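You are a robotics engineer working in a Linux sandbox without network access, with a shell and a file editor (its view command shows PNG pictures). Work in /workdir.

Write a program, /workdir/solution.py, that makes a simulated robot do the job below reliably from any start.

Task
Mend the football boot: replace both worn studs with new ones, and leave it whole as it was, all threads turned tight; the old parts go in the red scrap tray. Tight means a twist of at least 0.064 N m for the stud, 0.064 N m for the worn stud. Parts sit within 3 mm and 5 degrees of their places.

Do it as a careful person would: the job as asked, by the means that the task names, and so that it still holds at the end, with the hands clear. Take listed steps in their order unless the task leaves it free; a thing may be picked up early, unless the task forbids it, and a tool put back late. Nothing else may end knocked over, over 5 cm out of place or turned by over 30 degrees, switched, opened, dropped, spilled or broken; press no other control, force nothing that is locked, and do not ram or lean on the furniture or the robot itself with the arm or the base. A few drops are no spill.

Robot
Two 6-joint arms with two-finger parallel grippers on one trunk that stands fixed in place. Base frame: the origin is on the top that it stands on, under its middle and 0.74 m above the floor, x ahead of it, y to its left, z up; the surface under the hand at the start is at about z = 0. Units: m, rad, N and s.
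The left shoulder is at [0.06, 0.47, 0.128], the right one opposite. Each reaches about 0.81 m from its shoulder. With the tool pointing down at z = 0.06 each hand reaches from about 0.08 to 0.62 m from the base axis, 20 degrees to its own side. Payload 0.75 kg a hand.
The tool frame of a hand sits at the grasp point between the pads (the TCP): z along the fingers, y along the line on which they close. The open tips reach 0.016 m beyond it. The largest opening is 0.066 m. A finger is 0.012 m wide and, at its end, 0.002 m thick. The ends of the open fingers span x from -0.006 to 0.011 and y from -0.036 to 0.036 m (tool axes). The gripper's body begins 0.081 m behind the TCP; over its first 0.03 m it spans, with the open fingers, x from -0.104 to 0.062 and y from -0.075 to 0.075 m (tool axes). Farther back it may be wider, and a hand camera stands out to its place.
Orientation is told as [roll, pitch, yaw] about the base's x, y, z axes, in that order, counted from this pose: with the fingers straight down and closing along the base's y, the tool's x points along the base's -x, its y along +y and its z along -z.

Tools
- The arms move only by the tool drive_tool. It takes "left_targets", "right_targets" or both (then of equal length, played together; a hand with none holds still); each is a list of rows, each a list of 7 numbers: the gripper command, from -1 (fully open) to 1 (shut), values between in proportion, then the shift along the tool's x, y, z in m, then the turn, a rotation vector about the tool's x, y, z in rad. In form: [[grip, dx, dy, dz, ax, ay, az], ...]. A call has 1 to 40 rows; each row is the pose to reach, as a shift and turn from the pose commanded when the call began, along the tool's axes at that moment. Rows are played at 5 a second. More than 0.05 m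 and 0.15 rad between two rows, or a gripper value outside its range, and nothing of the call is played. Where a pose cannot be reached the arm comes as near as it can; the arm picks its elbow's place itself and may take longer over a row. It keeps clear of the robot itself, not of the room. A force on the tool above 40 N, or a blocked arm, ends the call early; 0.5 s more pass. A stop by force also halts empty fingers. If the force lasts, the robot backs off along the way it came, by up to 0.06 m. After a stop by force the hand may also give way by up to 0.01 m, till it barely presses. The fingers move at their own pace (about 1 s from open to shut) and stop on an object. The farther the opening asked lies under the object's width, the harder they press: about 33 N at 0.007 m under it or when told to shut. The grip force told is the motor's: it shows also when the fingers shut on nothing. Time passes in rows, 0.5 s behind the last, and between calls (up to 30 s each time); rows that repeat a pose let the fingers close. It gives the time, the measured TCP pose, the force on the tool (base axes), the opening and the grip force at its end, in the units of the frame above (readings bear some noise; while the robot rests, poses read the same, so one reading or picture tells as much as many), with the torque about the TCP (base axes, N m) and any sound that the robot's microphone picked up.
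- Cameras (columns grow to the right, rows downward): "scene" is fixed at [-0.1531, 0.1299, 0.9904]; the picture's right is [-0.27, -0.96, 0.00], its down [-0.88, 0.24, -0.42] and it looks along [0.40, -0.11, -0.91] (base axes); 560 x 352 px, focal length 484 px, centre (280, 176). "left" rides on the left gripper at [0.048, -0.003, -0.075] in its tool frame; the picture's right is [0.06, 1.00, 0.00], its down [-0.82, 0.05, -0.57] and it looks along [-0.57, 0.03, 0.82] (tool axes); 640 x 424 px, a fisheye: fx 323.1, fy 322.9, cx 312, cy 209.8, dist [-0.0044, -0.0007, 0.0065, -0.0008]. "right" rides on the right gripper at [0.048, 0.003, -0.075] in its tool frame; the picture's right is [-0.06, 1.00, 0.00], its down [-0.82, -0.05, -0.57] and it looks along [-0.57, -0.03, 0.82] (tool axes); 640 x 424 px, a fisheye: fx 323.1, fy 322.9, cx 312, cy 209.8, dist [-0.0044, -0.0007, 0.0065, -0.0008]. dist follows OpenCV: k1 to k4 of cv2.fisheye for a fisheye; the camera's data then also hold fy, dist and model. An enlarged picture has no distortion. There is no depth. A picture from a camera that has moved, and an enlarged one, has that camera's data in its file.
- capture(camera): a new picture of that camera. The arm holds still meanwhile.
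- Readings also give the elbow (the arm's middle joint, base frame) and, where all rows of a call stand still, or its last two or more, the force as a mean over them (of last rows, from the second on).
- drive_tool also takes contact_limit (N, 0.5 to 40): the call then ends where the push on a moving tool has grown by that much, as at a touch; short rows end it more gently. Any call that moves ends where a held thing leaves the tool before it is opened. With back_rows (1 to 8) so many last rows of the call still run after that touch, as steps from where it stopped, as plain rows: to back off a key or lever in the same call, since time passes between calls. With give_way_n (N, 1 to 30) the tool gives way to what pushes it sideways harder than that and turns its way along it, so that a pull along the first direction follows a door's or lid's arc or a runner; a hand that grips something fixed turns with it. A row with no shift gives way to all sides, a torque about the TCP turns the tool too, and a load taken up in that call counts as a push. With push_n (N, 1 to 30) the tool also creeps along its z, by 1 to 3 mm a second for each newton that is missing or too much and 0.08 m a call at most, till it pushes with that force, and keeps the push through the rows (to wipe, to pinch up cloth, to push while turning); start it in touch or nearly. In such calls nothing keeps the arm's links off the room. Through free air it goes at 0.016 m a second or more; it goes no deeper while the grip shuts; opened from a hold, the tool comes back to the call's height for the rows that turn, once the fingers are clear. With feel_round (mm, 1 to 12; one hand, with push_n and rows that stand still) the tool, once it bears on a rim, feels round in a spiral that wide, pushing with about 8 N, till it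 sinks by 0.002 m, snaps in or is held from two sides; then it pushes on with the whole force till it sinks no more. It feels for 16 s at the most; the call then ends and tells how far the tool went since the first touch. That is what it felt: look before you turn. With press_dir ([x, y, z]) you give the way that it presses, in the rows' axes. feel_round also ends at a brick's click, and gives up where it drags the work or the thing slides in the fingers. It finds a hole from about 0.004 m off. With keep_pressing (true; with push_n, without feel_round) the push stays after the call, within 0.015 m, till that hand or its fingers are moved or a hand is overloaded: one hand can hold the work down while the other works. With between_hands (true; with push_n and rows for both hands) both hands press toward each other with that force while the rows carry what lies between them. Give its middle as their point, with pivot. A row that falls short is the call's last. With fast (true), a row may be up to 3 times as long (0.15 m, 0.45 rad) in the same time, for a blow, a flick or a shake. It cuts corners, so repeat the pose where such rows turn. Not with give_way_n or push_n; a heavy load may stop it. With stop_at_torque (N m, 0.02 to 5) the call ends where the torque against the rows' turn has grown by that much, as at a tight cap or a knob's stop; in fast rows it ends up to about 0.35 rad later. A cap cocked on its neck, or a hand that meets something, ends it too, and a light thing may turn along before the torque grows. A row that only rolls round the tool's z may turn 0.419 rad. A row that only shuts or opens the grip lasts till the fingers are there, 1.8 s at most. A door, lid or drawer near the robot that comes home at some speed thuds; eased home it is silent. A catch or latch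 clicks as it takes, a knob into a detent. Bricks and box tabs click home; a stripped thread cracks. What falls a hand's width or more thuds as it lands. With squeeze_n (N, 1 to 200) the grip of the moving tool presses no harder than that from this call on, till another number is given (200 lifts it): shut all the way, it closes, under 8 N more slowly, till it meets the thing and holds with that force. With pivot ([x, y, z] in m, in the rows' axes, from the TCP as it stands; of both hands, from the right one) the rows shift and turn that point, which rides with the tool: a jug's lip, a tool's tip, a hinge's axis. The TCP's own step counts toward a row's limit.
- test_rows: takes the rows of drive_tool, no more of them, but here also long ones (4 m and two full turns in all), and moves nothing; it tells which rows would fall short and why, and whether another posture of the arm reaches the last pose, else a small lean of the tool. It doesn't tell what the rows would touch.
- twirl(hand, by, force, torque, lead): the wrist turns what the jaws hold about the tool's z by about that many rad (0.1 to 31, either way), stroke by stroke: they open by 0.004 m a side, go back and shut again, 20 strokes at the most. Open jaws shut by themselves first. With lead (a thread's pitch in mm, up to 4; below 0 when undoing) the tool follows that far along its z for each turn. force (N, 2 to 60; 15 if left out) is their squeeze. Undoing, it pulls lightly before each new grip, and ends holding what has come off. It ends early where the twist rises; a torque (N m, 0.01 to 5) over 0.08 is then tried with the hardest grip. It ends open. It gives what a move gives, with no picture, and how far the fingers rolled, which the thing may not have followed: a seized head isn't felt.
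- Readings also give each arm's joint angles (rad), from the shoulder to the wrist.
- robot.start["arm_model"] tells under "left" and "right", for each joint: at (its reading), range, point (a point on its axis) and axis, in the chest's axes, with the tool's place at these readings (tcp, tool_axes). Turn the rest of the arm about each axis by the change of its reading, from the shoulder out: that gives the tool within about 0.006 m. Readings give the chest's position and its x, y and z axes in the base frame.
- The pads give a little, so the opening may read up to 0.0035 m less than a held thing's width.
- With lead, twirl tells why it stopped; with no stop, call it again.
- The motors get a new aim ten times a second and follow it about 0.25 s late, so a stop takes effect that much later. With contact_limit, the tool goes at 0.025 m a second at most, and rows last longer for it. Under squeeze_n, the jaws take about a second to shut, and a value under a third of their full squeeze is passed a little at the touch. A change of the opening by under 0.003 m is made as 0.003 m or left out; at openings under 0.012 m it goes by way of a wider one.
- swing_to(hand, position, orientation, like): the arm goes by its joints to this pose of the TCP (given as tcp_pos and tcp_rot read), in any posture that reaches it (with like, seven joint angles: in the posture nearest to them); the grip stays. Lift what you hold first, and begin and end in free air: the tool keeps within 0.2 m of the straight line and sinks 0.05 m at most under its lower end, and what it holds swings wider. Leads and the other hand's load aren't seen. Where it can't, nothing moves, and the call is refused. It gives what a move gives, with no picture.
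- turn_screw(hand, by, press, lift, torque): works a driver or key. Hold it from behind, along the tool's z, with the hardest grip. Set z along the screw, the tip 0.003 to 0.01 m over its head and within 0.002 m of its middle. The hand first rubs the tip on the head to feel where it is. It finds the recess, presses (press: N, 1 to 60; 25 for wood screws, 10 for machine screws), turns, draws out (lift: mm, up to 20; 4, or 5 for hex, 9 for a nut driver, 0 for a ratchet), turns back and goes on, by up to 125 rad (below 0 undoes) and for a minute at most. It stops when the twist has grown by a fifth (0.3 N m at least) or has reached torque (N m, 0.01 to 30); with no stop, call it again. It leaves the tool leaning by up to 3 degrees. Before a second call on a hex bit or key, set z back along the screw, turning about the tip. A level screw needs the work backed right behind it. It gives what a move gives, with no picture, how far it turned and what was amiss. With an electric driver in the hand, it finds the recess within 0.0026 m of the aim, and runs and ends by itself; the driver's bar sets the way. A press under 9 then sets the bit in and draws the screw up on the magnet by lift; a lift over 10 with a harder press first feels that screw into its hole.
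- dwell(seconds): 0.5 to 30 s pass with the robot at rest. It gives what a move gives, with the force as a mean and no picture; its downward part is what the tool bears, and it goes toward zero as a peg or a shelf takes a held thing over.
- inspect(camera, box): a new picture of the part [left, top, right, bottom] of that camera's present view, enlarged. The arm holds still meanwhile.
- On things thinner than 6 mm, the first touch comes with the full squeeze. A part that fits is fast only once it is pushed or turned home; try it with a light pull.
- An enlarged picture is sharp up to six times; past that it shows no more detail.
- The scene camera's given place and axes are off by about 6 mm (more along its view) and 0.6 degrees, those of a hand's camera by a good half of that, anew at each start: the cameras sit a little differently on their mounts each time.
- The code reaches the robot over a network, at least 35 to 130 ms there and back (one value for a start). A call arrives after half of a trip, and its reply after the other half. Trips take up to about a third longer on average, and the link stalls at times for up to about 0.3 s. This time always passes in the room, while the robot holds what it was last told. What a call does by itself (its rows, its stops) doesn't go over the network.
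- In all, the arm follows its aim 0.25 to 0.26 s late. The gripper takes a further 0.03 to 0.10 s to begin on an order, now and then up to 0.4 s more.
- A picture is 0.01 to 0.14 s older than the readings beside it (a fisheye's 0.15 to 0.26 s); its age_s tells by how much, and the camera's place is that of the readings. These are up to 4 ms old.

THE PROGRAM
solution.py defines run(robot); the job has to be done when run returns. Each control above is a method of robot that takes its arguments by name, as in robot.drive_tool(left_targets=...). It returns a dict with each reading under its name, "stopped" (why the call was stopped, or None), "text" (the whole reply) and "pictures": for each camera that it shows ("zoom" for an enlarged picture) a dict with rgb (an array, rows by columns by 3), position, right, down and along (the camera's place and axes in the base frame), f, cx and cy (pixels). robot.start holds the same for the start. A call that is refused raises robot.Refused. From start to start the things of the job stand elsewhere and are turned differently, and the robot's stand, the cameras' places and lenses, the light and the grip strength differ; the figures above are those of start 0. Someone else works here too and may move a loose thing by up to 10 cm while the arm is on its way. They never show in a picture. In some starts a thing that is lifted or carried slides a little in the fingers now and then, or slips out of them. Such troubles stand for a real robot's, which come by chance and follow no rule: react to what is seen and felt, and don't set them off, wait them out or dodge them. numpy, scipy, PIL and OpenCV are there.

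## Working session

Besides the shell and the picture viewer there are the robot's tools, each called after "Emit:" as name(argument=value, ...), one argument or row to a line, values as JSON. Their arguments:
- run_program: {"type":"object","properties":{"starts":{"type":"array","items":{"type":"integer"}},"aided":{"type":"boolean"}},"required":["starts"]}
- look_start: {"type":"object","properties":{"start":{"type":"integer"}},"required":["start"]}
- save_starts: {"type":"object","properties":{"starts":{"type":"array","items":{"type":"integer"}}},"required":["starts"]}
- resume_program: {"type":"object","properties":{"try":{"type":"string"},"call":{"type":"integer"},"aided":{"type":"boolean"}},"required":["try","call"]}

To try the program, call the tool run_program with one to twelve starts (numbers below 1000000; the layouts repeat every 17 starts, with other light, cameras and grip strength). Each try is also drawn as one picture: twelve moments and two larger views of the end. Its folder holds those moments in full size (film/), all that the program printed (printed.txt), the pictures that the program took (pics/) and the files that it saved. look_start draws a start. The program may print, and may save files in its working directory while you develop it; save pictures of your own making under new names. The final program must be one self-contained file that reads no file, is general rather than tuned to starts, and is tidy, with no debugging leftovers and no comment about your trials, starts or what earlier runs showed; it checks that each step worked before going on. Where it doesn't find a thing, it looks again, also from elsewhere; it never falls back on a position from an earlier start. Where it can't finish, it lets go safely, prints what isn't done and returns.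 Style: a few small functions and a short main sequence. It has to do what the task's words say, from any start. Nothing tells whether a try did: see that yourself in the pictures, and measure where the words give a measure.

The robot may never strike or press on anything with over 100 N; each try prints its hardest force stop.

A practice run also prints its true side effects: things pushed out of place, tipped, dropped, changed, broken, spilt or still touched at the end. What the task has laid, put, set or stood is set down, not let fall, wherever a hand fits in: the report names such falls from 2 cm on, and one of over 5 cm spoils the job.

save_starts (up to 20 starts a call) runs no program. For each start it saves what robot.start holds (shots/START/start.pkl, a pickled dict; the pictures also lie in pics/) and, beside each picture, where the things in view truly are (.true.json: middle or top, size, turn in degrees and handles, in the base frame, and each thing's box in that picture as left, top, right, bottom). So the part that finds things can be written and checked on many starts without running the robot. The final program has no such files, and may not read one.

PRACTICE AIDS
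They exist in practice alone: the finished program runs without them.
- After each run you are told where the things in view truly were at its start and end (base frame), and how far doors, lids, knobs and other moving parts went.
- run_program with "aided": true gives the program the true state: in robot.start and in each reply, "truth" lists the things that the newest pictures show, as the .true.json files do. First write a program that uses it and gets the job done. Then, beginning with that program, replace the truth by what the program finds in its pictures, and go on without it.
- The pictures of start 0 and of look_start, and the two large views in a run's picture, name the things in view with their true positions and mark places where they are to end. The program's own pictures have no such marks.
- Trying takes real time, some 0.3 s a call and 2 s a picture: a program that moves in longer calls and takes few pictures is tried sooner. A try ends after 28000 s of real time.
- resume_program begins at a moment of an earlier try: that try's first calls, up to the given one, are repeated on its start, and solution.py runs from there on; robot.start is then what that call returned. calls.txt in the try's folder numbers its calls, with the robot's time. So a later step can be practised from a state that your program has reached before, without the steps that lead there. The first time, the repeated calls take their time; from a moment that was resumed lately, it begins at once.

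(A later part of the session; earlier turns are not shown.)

```bash
cd /workdir; cat dev/v0.py dev/v1.py dev/v2.py
```

```text
import numpy as np, cv2, pickle
from scipy.spatial.transform import Rotation as Rot
from scipy.optimize import least_squares
from scipy.ndimage import map_coordinates
np.set_printoptions(precision=4, suppress=True, linewidth=160)
def rv(w): return Rot.from_rotvec(w).as_matrix()
def Rz(a): return rv([0,0,a])
class View:
    def __init__(s,pic):
        s.rgb=np.asarray(pic['rgb']);s.P=np.array(pic['position'],float)
        M=np.array([pic['right'],pic['down'],pic['along']],float).T
        u,_,vt=np.linalg.svd(M);s.R=u@vt
        s.f=np.array([pic['f'],pic.get('fy',pic['f'])]);s.c=np.array([pic['cx'],pic['cy']])-0.5
        s.k=np.array(pic['dist']) if pic.get('model')=='fisheye' else None
    def pix(s,X):
        if s.k is None: return X[...,:2]/np.maximum(X[...,2:],1e-6)*s.f+s.c
        r=np.maximum(np.hypot(X[...,0],X[...,1]),1e-12);t=np.arctan2(r,X[...,2]);t2=t*t
        d=t*(1+t2*(s.k[0]+t2*(s.k[1]+t2*(s.k[2]+t2*s.k[3]))))
        return X[...,:2]*(d/r)[...,None]*s.f+s.c
    def project(s,X,P=None,R=None):
        return s.pix((np.asarray(X)-(s.P if P is None else P))@(s.R if R is None else R))
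    def rays(s,uv):
        m=(np.asarray(uv,float)-s.c)/s.f
        if s.k is None:
            v=np.concatenate([m,np.ones(m.shape[:-1]+(1,))],-1);return v/np.linalg.norm(v,axis=-1,keepdims=True)
        d=np.maximum(np.linalg.norm(m,axis=-1),1e-12);t=d.copy()
        for _ in range(5):
            t2=t*t;t=d/(1+t2*(s.k[0]+t2*(s.k[1]+t2*(s.k[2]+t2*s.k[3]))))
        return np.concatenate([m*(np.sin(t)/d)[...,None],np.cos(t)[...,None]],-1)
    def onplane(s,uv,z):
        d=s.rays(uv)@s.R.T;return s.P+d*((z-s.P[2])/d[...,2])[...,None]
def sample(img,uv): return map_coordinates(img,[uv[...,1],uv[...,0]],order=1,mode='nearest')
PAT=np.array([[101,21],[101,-21],[-15,28],[-15,-28],[-65,28],[-65,-26]])*1e-3
ZB=0.1424;RB=0.013
def blobs(v):
    g=v.rgb.min(2).astype(np.float32)
    return g
def ring(c,r,z,a): return np.stack([c[0]+r*np.cos(a),c[1]+r*np.sin(a),np.full_like(a,z)],-1)
def boss_edges(v,cs,span,rb=RB,zb=ZB,n=72):
    g=cv2.GaussianBlur(v.rgb.min(2).astype(np.float32),(0,0),0.6);H,W=g.shape
    out=[]
    for i,c in enumerate(cs):
        a=np.arange(n)*2*np.pi/n
        X=ring(c,rb,zb,a);nrm=np.stack([np.cos(a)*6,np.sin(a)*6,np.full(n,3.)],-1);nrm/=np.linalg.norm(nrm,axis=1,keepdims=True)
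        e=v.P-X;e/=np.linalg.norm(e,axis=1,keepdims=True)
        ok=((e*nrm).sum(1)>0.08)&((X-v.P)@v.R[:,2]>0.02)
        p=v.project(X);t=v.project(ring(c,rb,zb,a+0.01))-p;t/=np.linalg.norm(t,axis=1,keepdims=True)
        nn=np.stack([t[:,1],-t[:,0]],1);nn*=np.sign(((p-v.project(np.array([*c,zb])))*nn).sum(1))[:,None]
        ok&=(p[:,0]>span+3)&(p[:,0]<W-span-4)&(p[:,1]>span+3)&(p[:,1]<H-span-4)
        s=np.arange(-span-3,span+3.01,0.5)
        prof=sample(g,p[:,None]+s[None,:,None]*nn[:,None])
        d=prof[:,:-12]-prof[:,12:]
        gr=prof[:,5:-7]-prof[:,7:-5]
        sc=gr*(prof[:,12:]<0.6*prof[:,:-12])*(d>25)
        k=sc.argmax(1)
        for j in np.where(ok)[0]:
            kk=k[j]
            if sc[j,kk]<=0 or kk==0 or kk==sc.shape[1]-1: continue
            y0,y1,y2=gr[j,kk-1:kk+2];o=0.5*(y0-y2)/(y0-2*y1+y2-1e-9)
            if abs(o)>1: continue
            out.append((i,a[j],*(p[j]+(s[kk+6]+0.5*o)*nn[j]),*nn[j]))
    return np.array(out).reshape(-1,6)
def edge_res(v,E,cs,P,R,rb=RB,zb=ZB):
    i=E[:,0].astype(int);X=np.stack([cs[i,0]+rb*np.cos(E[:,1]),cs[i,1]+rb*np.sin(E[:,1]),np.full(len(E),zb)],-1)
    return ((v.project(X,P,R)-E[:,2:4])*E[:,4:6]).sum(1)
def coarse(v,cs,rng=0.13):
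    g=cv2.GaussianBlur(v.rgb.min(2).astype(np.float32),(0,0),2);H,W=g.shape
    a=np.arange(16)*2*np.pi/16
    I=np.concatenate([ring(c,0.011,0.145,a) for c in cs]);O=np.concatenate([ring(c,0.017,0.142,a) for c in cs])
    best=(-1e9,)
    for wx in np.arange(-rng,rng,0.008):
        for wy in np.arange(-rng,rng,0.008):
            R=v.R@rv([wx,wy,0]);pi=v.project(I,R=R);po=v.project(O,R=R)
            ok=(pi[:,0]>0)&(pi[:,0]<W)&(pi[:,1]>0)&(pi[:,1]<H)
            s=((sample(g,pi)-sample(g,po))*ok).sum()
            if s>best[0]:best=(s,R)
    v.R=best[1]
def fit(v,cs,rb=RB,zb=ZB,tilt=0.3):
    P0,R0=v.P.copy(),v.R.copy()
    for span,sc in ((9,3),(6,1.5),(4,0.7),(3,0.4),(2,0.3)):
        E=boss_edges(v,cs,span,rb,zb)
        def f(x):
            P=v.P+x[:3];R=rv(x[3:])@v.R
            return np.r_[edge_res(v,E,cs,P,R,rb,zb),(P-P0)/0.05*sc,Rot.from_matrix(R@R0.T).as_rotvec()/[tilt,tilt,0.3]*sc]
        r=least_squares(f,np.zeros(6),loss='cauchy',f_scale=sc,x_scale=[1e-3]*3+[1e-2]*3)
        v.P=v.P+r.x[:3];v.R=rv(r.x[3:])@v.R
    return E,r.fun[:-6]
def woodness(rgb):
    f=cv2.GaussianBlur(rgb.astype(np.float32),(0,0),0.8)
    return 255*(f[...,0]-f[...,2])/(f.sum(2)+30)
def find_edges(v,img,X,T,out,span,step_min,ratio=None):
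    """X points, T tangents, out outward dirs (3D); img is high inside."""
    H,W=img.shape
    p=v.project(X);t=v.project(X+1e-4*T)-p;t/=np.linalg.norm(t,axis=1,keepdims=True)+1e-12
    nn=np.stack([t[:,1],-t[:,0]],1);nn*=np.sign(((v.project(X+1e-4*out)-p)*nn).sum(1))[:,None]
    ok=(p[:,0]>span+3)&(p[:,0]<W-span-4)&(p[:,1]>span+3)&(p[:,1]<H-span-4)&((X-v.P)@v.R[:,2]>0.02)
    s=np.arange(-span-3,span+3.01,0.5)
    prof=sample(img,p[:,None]+s[None,:,None]*nn[:,None])
    gr=prof[:,5:-7]-prof[:,7:-5];sc=gr*(prof[:,:-12]-prof[:,12:]>step_min)
    if ratio: sc=sc*(prof[:,12:]<ratio*prof[:,:-12])
    k=sc.argmax(1);j=np.arange(len(k));ok&=(sc[j,k]>0)&(k>0)&(k<sc.shape[1]-1);k=np.clip(k,1,sc.shape[1]-2)
    y0,y1,y2=gr[j,k-1],gr[j,k],gr[j,k+1];o=np.clip(0.5*(y0-y2)/np.minimum(y0-2*y1+y2,-1e-9),-1,1)
    return ok,p+(s[k+6]+0.5*o)[:,None]*nn,nn
def block_outline(eye,rho=0.002,size=(0.11,0.07,0.03)):
    h=np.array(size)/2-rho;c=np.array([0,0,size[2]/2]);e=eye-c;X=[];T=[];O=[]
    I=np.eye(3)
    for a in range(3):
        b,d=(a+1)%3,(a+2)%3
        for sb in (1,-1):
            for sd in (1,-1):
                if (sb*e[b]>h[b])==(sd*e[d]>h[d]): continue
                n=np.cross(I[a],e-sb*h[b]*I[b]-sd*h[d]*I[d]);n/=np.linalg.norm(n);n*=np.sign(n[b]*sb+n[d]*sd)
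                for u in np.arange(-h[a]+0.002,h[a]-0.001,0.002):
                    if a==0 and sd<0 and abs(u)<0.045: continue
                    X.append(c+u*I[a]+sb*h[b]*I[b]+sd*h[d]*I[d]+rho*n);T.append(I[a]);O.append(n)
    return np.array(X),np.array(T),np.array(O)
def circle(c,r,n=60):
    a=np.arange(n)*2*np.pi/n;O=np.stack([np.cos(a),np.sin(a),0*a],1)
    return np.array(c)+r*O,np.stack([-O[:,1],O[:,0],0*a],1),O
def fit_block(v,o,yaw,rho=0.002,zf=0.032,spans=((30,6),(15,3),(8,1.5),(4,0.7),(3,0.4)),dbg=None):
    img=woodness(v.rgb);M=Rz(yaw);o=np.array([o[0],o[1],0]);P0,R0_=v.P.copy(),v.R.copy()
    dark=cv2.dilate((cv2.GaussianBlur(v.rgb.max(2),(0,0),1)<60).astype(np.uint8),np.ones((5,5))).astype(np.float32)
    for span,sc in spans:
        X,T,O=block_outline(M.T@(v.P-o),rho);X,T,O=X@M.T+o,T@M.T,O@M.T
        ok,q,nn=find_edges(v,img,X,T,O,span,25);ok&=sample(dark,q)<0.5
        G=[(X[ok],q[ok],nn[ok])]
        if span<=8:
            for sx in (-1,1):
                c=o+M@[sx*0.025,0,zf];X,T,O=circle(c,0.009);e=v.P-c;e/=np.linalg.norm(e)
                ok,q,nn=find_edges(v,-img,X,T,O,span,25);ok&=(O@e>-0.15*e[2]**4)&(sample(dark,q)<0.5)
                G.append((X[ok],q[ok],nn[ok]))
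        X,q,nn=[np.concatenate(g) for g in zip(*G)]
        def f(x):
            R=rv(x[3:])@v.R;P=v.P+x[:3]
            return np.r_[((v.project(X,P,R)-q)*nn).sum(1),(P-P0)/0.05*sc,Rot.from_matrix(R@R0_.T).as_rotvec()/0.3*sc]
        r=least_squares(f,np.zeros(6),loss='cauchy',f_scale=sc,x_scale=[1e-3]*3+[1e-2]*3)
        v.P=v.P+r.x[:3];v.R=rv(r.x[3:])@v.R
    if dbg is not None:
        im=cv2.resize(v.rgb[...,::-1],None,fx=2,fy=2)
        for a,e in zip(q,r.fun): cv2.circle(im,tuple(np.int32(a*2+1)),1,(0,255,0) if abs(e)<0.5 else (0,0,255),-1)
        dbg.append(im)
    return [len(g[0]) for g in G],r.fun[:-6]
def gradients(v,blur):
    f=cv2.GaussianBlur(v.rgb.astype(np.float32),(0,0),blur)
    return np.concatenate([cv2.Sobel(f,cv2.CV_32F,1,0),cv2.Sobel(f,cv2.CV_32F,0,1)],2)*(blur/8)
def lookup(img,uv):
    flat=uv.reshape(-1,uv.shape[-2],2).astype(np.float32)
    out=[cv2.remap(img,flat[i:i+30000],None,cv2.INTER_LINEAR) for i in range(0,len(flat),30000)]
    return np.concatenate(out).reshape(uv.shape[:-1]+img.shape[2:])
def contrast(G,uv,n):
    g=lookup(G,uv);return np.linalg.norm(g[...,:3]*n[...,:1]+g[...,3:]*n[...,1:],axis=-1)
def image_edges(v,X,T):
    p=v.project(X);t=v.project(X+1e-4*T)-p;t/=np.linalg.norm(t,axis=-1,keepdims=True)+1e-12
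    return p,np.stack([t[...,1],-t[...,0]],-1)
def stud_edges(eye,spin,top):
    X,T,O=circle([0,0,top],0.0036,36);parts=[(X,T)]
    e=eye[:2]/np.linalg.norm(eye[:2])
    X,T,O=circle([0,0,0.0018],0.0092,80);m=O[:,:2]@e>0;parts.append((X[m],T[m]))
    m=O[:,:2]@e>0.5;parts.append((X[m]-[0,0,0.0018],T[m]))
    u=np.linspace(-0.4,0.4,6)[:,None];Z=np.array([0,0,1.])
    for a in spin+np.arange(6)*np.pi/3:
        n,t=Rz(a)[:,0],Rz(a)[:,1]
        if n[:2]@e>0.35:
            for h in (0.003,0.0115): parts.append((0.0065*n+0.0075*u*t+h*Z,np.tile(t,(6,1))))
        c=Rz(a+np.pi/6)[:,0]
        if c[:2]@e>0.3: parts.append((0.0075*c+(0.00725+0.0085*u)*Z,np.tile(Z,(6,1))))
    return [np.concatenate(x) for x in zip(*parts)]
def fit_stud(v,c,M,top,reach=0.005,lean=(0.1,0.1),clear=None,dbg=None):
    """c, M: expected origin and axes. returns c, M (hex spin in M), share of the edges seen"""
    G=gradients(v,2.5);tip=c+top*M[:,2];ray=tip-v.P;dist=np.linalg.norm(ray)
    X,T,_=circle([0,0,0],0.0036,36);p,n=image_edges(v,tip+X@M.T,T@M.T);mid=v.project(tip)
    px=reach*v.f[0]/dist;g=np.arange(-px,px,2.5);S=np.stack(np.meshgrid(g,g),-1).reshape(-1,1,2)
    cands=[]
    for k in 1+np.arange(-2,3)*reach/2/dist:
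        s=np.sqrt(contrast(G,mid+S+(p-mid)/k,n)).mean(1).reshape(len(g),len(g))
        for i in np.flatnonzero(s==cv2.dilate(s,np.ones((7,7)))): cands.append((s.flat[i],k,S[i,0]))
    cands.sort(key=lambda t:-t[0]);best=(-1,)
    W=np.stack(np.meshgrid(*[np.arange(-l,l+1e-6,0.02) for l in lean],[0.]),-1).reshape(-1,3);Ms=M@Rot.from_rotvec(W).as_matrix()
    for s0,k,sh in cands[:6]:
        t=v.P+v.R@v.rays(mid+sh)*dist*k
        for spin in np.arange(12)*np.pi/36:
            X,T=stud_edges(M.T@(v.P-c),spin,top);X,T=X[36:],T[36:]
            if clear is not None: m=clear(c+X@M.T);X,T=X[m],T[m]
            s=np.sqrt(contrast(G,*image_edges(v,t+(X-[0,0,top])@Ms.transpose(0,2,1),T@Ms.transpose(0,2,1)))).mean(1)+s0
            i=s.argmax()
            if s[i]>best[0]: best=(s[i],t-top*Ms[i][:,2],Ms[i]@Rz(spin))
    _,c,M=best;G=gradients(v,1.3)
    for span in (7,4,3,2.5):
        X,T=stud_edges(M.T@(v.P-c),0,top)
        if clear is not None: m=clear(c+X@M.T);X,T=X[m],T[m]
        p,n=image_edges(v,c+X@M.T,T@M.T);s=np.arange(-span,span+0.01,0.25)
        prof=contrast(G,p[:,None]+s[:,None]*n[:,None],n[:,None]);k=prof.argmax(1)
        ok=(k>0)&(k<len(s)-1)&(prof.max(1)>2);q=p+s[k,None]*n;w=np.minimum(prof.max(1)/8,1)**0.5
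        def f(x): return (((v.project(c+x[:3]*1e-3+X@(rv(x[3:]*1e-1)@M).T)-q)*n).sum(1)*w)[ok]
        r=least_squares(lambda x:np.r_[f(x),x*0.1],np.zeros(6),loss='cauchy',f_scale=span/5)
        c=c+r.x[:3]*1e-3;M=rv(r.x[3:]*1e-1)@M
    good=np.abs(r.fun[:-6])<1
    if dbg is not None:
        im=v.rgb[...,::-1].copy()
        for a in v.project(c+X@M.T): cv2.circle(im,tuple(np.int32(a+.5)),2,(0,0,255),-1)
        for a in q[ok][good]: cv2.circle(im,tuple(np.int32(a+.5)),2,(0,255,0),-1)
        dbg.append(im)
    return c,M,good.sum()/len(X)
```

```bash
cd /workdir; cat dev/kin.py dev/lib1.py; cat dev/mk.sh
```

```text
class Kin:
    def __init__(s,start,side):
        m=start['arm_model'][side];s.at=np.array(m['at']);s.pt=np.array(m['point'])+start['chest position'];s.ax=np.array(m['axis'])
        s.tcp=np.array(m['tcp'])+start['chest position'];u,_,vt=np.linalg.svd(np.array(m['tool_axes']).T);s.R=u@vt;s.rng=np.array(m['range'])
        s.j=[i for i in range(7) if np.any(s.ax[i])]
    def fk(s,q):
        R=np.eye(3);t=np.zeros(3);J=[]
        for i in s.j:
            a=s.ax[i]/np.linalg.norm(s.ax[i]);J.append((R@a,R@s.pt[i]+t))
            M=Rot.from_rotvec(a*(q[i]-s.at[i])).as_matrix();t=t+R@(s.pt[i]-M@s.pt[i]);R=R@M
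        p=R@s.tcp+t
        return p,R@s.R,np.array([np.r_[np.cross(a,p-o),a] for a,o in J]).T
    def ik(s,p,R,q):
        q=np.array(q,float)
        for _ in range(40):
            p1,R1,J=s.fk(q);e=np.r_[p-p1,Rot.from_matrix(R@R1.T).as_rotvec()]
            if np.abs(e).max()<1e-6:break
            d=np.linalg.solve(J.T@J+1e-6*np.eye(6),J.T@e);q[s.j]+=d*min(1,0.3/np.abs(d).max())
        return q
R0=np.diag([-1.,1,-1])
def rmat(rpy): return Rot.from_euler('xyz',rpy).as_matrix()@R0
def rlog(R): return Rot.from_matrix(R).as_rotvec()
def down(yaw): return Rz(yaw)@R0
def things(r,name): return [t for t in r['truth'] if t['name']==name and 'centre' in t]
def mm(x): return np.round(np.asarray(x)*1e3,1)
def tip_corners(v,sgn):
    g=cv2.GaussianBlur(v.rgb.astype(np.float32).mean(2),(0,0),1.0)
    t,_=cv2.threshold(g.astype(np.uint8),0,255,cv2.THRESH_OTSU)
    m=(g<t).astype(np.uint8)
    c=max(cv2.findContours(m,cv2.RETR_EXTERNAL,cv2.CHAIN_APPROX_NONE)[0],key=cv2.contourArea)[:,0].astype(float)
    c=c[(c.min(1)>3)&(c.max(1)<636)]
    A=c[np.argmax(c@[sgn*0.6,-0.8])]
    lo=c[(c[:,1]>A[1]+40)&(c[:,1]<A[1]+300)&(sgn*(c[:,0]-A[0])>-130)]
    d=lo[np.argmax(lo[:,1])]-A; n=np.array([d[1],-d[0]])*sgn
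    return A,lo[np.argmax(lo@n)]
SKIP=('_joint','_elbow','chest','joints allow','_tcp_','_force:','_ft_t','_opening')
class Hand:
    def __init__(s,robot,side):
        s.robot=robot;s.side=side;s.take(robot.start);s.grip=-1;s.C=np.eye(3);s.d=np.zeros(3);s.off=np.zeros(3);s.seen=False;s.K=Kin(MODEL,side)
    def take(s,r):
        s.r=r;s.rp=np.array(r[s.side+'_tcp_pos']);s.rR=rmat(r[s.side+'_tcp_rot']);s.q=np.array(r[s.side+'_joint angles'])
        s.f=np.array(r[s.side+'_force']);s.op=r[s.side+'_opening'];s.tq=np.array(r[s.side+'_ft_torque'])
        return r
    @property
    def p(s): return s.rp+s.d
    @property
    def R(s): return s.C@s.rR
    def say(s,tag):
        R=s.R
        print(f"[{s.r['t']:.0f}]",tag,s.side[0],'p',mm(s.p),'tilt',np.degrees([R[1,2],-R[0,2]]).round(1),'yaw %.0f'%np.degrees(np.arctan2(-R[0,1],R[1,1])),'F',s.f,'tq',s.tq,'op',mm(s.op),'ff',s.r[s.side+'_finger_force'],s.r['stopped'] or '',
              [l for l in s.r['text'].split('\n') if not any(k in l for k in SKIP) and not l.startswith('t:')])
    def rel(s,d=(0,0,0),w=(0,0,0),grip=None,step=0.03,hold=1,**kw):
        if grip is not None:s.grip=grip
        d=s.rR.T@np.array(d,float);w=s.rR.T@np.array(w,float)
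        n=int(max(1,np.ceil(np.linalg.norm(d)/step),np.ceil(np.linalg.norm(w)/0.13)))
        rows=[[float(x) for x in (s.grip,*(d*k/n),*(w*k/n))] for k in list(range(1,n+1))+[n]*hold]
        return s.take(s.robot.drive_tool(**{s.side+'_targets':rows},**kw))
    def move(s,p,R=None,**kw):
        return s.rel(np.array(p)-s.p,(0,0,0) if R is None else rlog(s.C.T@R@s.rR.T),**kw)
    def plan(s,p,R):
        rp=np.array(p)-s.d;rR=s.C.T@R
        sh=s.K.pt[1];sg=-s.K.ax[0][2]
        q=np.array([-sg*np.arctan2(rp[1]-sh[1],rp[0]-sh[0]),0.3,0,1.2,0,1.6,0])
        _,R1,_=s.K.fk(q);x=R1.T@rR[:,0];sz=np.sign(s.K.ax[6]@s.K.R[:,2]);q[6]=sz*np.arctan2(x[1],x[0])
        q=s.K.ik(rp,rR,q);q[6]=(q[6]+np.pi)%(2*np.pi)-np.pi
        return q
    def travel(s,p,R,step=0.035,**kw):
        q1=s.plan(p,R);q0=s.K.ik(s.rp,s.rR,s.q);d=np.array(p)-s.p
        n=int(max(1,np.ceil(np.linalg.norm(d)/step),np.ceil(np.abs(q1-q0).sum()/0.14)))
        Rs=[s.K.fk(q0+(q1-q0)*k/n)[1] for k in range(n+1)]
        n=int(max(1,np.ceil(np.linalg.norm(d)/step),np.ceil(n*max(np.linalg.norm(rlog(a.T@b)) for a,b in zip(Rs,Rs[1:]))/0.135)))
        Rs=[s.K.fk(q0+(q1-q0)*k/n)[1] for k in range(n+1)]
        for a in range(0,n,20):
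            ks=list(range(a+1,min(a+20,n)+1));ks+=[ks[-1]]
            rows=[[float(x) for x in (s.grip,*(Rs[a].T@d*(k-a)/n),*rlog(Rs[a].T@Rs[k]))] for k in ks]
            r=s.take(s.robot.drive_tool(**{s.side+'_targets':rows},**kw))
            if r['stopped'] or 'out of reach' in r['text']: s.say('TRAVEL TROUBLE');break
    def settle(s,p,R=None,tol=0.0006,n=10):
        for i in range(n):
            e=np.array(p)-s.p;w=np.zeros(3) if R is None else rlog(s.C.T@R@s.rR.T)
            if np.abs(e).max()<tol and np.abs(w).max()<0.01:break
            s.rel(e,w*0.7)
        return i
    def width(s,w,**kw): return s.rel(grip=float(np.clip(1-w/0.033,-1,1)),hold=2,**kw)
    def shot(s,box=None):
        r=s.robot.capture(camera=s.side) if box is None else s.robot.inspect(camera=s.side,box=[int(b) for b in box])
        s.truth=r.get('truth')
        v=View(r['pictures'][s.side if box is None else 'zoom'])
        v.tP=s.rR.T@(v.P-s.rp)-s.off;v.tR=s.rR.T@v.R
        v.P=s.p+s.R@v.tP;v.R=s.R@v.tR
        return v
    def calibrate(s):
        obs=[]
        for sg,box in ((1,[144,105,254,215]),(-1,[370,105,480,215])):
            v=s.shot(box);A,B=tip_corners(v,sg)
            obs+=[(np.array([0.0082,-sg*s.op/2,0.0154])-v.tP,v.tR@v.rays(A)),(np.array([-0.0019,-sg*s.op/2,0.0156])-v.tP,v.tR@v.rays(B))]
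        r=least_squares(lambda u:np.concatenate([np.cross(X+u*1e-3,d) for X,d in obs])*1e3,np.zeros(3))
        s.off=s.off+r.x*1e-3;print(s.side,'cam off',r.x.round(2),'res',np.abs(r.fun).max().round(2))
    def look(s,cs,tilt=0.3):
        s.take(s.robot.dwell(seconds=0.5))
        v=s.shot();coarse(v,cs,0.13 if not s.seen else 0.04);s.seen=True
        E,r=fit(v,cs,tilt=tilt)
        R=v.R@v.tR.T;p=v.P-R@v.tP
        print('   look',np.bincount(E[:,0].astype(int),minlength=6),'rms %.2f'%np.sqrt(np.median(r*r)),'change',mm(p-s.p),np.degrees(rlog(R@s.R.T)).round(1),'C',np.degrees(rlog(R@s.rR.T)).round(1),'d',mm(p-s.rp))
        s.C=R@s.rR.T;s.d=p-s.rp
        return v
def setup(robot,name='state'):
    st=robot.start;b=things(st,'football boot')[0]
    cs=PAT@Rz(np.radians(b['yaw']))[:2,:2].T+b['centre'][:2]
    L,A=Hand(robot,'left'),Hand(robot,'right')
    return L,A,cs,np.radians(b['yaw'])
def tr(h,name='stud'):
    print('   truth',[(t['name'],t['centre'],t['yaw'],t['tilt']) for t in h.truth if t['name'].endswith(name) and 'centre' in t and np.linalg.norm(np.array(t['centre'])-h.p)<0.04])
def box_at(h,X,size=110):
    cam=View(dict(rgb=None,position=h.p+h.R@(np.array([0.048,0.003 if h.side=='right' else -0.003,-0.075])-h.off),right=h.R@[-0.06*(1 if h.side=='right' else -1),1,0],down=h.R@[-0.82,-0.05*(1 if h.side=='right' else -1),-0.57],along=h.R@[-0.57,-0.03*(1 if h.side=='right' else -1),0.82],f=323,cx=312,cy=210,dist=[0,0,0,0],model='fisheye'))
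    u=cam.project(np.array(X));u=np.clip(u,size/2,[640-size/2,424-size/2]);return [u[0]-size/2,u[1]-size/2,u[0]+size/2,u[1]+size/2]
def look_block(s,o,yaw):
    s.take(s.robot.dwell(seconds=0.5))
    v=s.shot();c,r=fit_block(v,o,yaw)
    R=v.R@v.tR.T;p=v.P-R@v.tP
    print('   block',c,'rms %.2f'%np.sqrt(np.median(r*r)),'change',mm(p-s.p),np.degrees(rlog(R@s.R.T)).round(1),'C',np.degrees(rlog(R@s.rR.T)).round(1),'d',mm(p-s.rp))
    s.C=R@s.rR.T;s.d=p-s.rp
KEEP=[]
def keep(h,tag,box=None):
    v=h.shot(box);KEEP.append(dict(tag=tag,v=dict(v.__dict__),p=h.p,R=h.R,op=h.op,truth=h.truth));pickle.dump(KEEP,open('keep.pkl','wb'));return v

LAG=np.array([2.5,6,0,5,2,3.5,2.5])*1e-3
JL=[]
def nudge(s,d=(0,0,0),w=(0,0,0),step=0.004,hold=1,**kw):
    K=s.K;q0=K.ik(s.rp,s.rR,s.q);dq=K.ik(s.rp+d,rv(w)@s.rR,q0)-q0
    if not hasattr(s,'lag'): s.lag=np.zeros(7)
    sg=np.sign(dq)*(np.abs(dq)>0.0008);pre=sg*np.maximum(LAG-s.lag*sg,0)
    n=int(max(1,np.ceil(np.linalg.norm(d)/step),np.ceil(np.linalg.norm(w)/0.12)))
    p0,R0_,_=K.fk(q0);rows=[]
    for k in list(range(1,n+1))+[n]*hold:
        p,R,_=K.fk(q0+pre+dq*k/n);rows.append([float(x) for x in (s.grip,*(R0_.T@(p-p0)),*rlog(R0_.T@R))])
    s.take(s.robot.drive_tool(**{s.side+'_targets':rows},**kw))
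    got=K.ik(s.rp,s.rR,s.q)-q0;JL.append((dq,pre,got))
    s.lag=np.where(np.abs(got)>0.0015,np.sign(got)*LAG,np.clip(s.lag+pre+dq-got,-LAG,LAG))
def settle2(s,p,R,tol=0.0005,n=12,v=False):
    for i in range(n):
        e=np.array(p)-s.p;w=rlog(s.C.T@R@s.rR.T)
        if v:print('      e',mm(e),np.degrees(w).round(1))
        if np.abs(e).max()<tol and np.abs(w).max()<0.01:break
        nudge(s,e,w)
    return i
FLIP=np.diag([-1,1,-1.])
def in_hand(h,top=0.018,guess=(0,0,0.02),M0=FLIP):
    v=keep(h,'held',[257,110,367,220]);p,R=h.p,h.R
    c,M,q=fit_stud(v,p+R@guess,R@M0,top,lean=(0.02,0.2),clear=lambda X:np.abs((X-p)@R[:,1])<0.0055)
    print('   in hand',mm(R.T@(c-p)),np.degrees((R.T@M)[:2,2]).round(1),'q %.2f'%q,'stud at',mm(c),'axis',np.degrees(M[:2,2]).round(1))
    return R.T@(c-p),R.T@M
def roll(h,a,dz=0,rate=0.4,hold=1,**kw):
    n=int(np.ceil(abs(a)/rate))
    rows=[[float(h.grip),0.,0.,float(dz*k/n),0.,0.,float(a*k/n)] for k in list(range(1,n+1))+[n]*hold]
    return h.take(h.robot.drive_tool(**{h.side+'_targets':rows},**kw))
def brief(h,tag):
    print(f"[{h.r['t']:.0f}]",tag,'p',mm(h.p),'yaw %.0f'%np.degrees(np.arctan2(-h.R[0,1],h.R[1,1])),'F',h.f,'tz',h.tq[2],'op',mm(h.op),'ff',h.r[h.side+'_finger_force'],(h.r['stopped'] or '')[:90],[l for l in h.r['text'].split('\n') if 'sound' in l or 'hear' in l or 'reach' in l])
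cat dev/v0.py dev/v1.py dev/v2.py dev/kin.py dev/model.py dev/lib1.py "$@" > solution.py; date +%T
```

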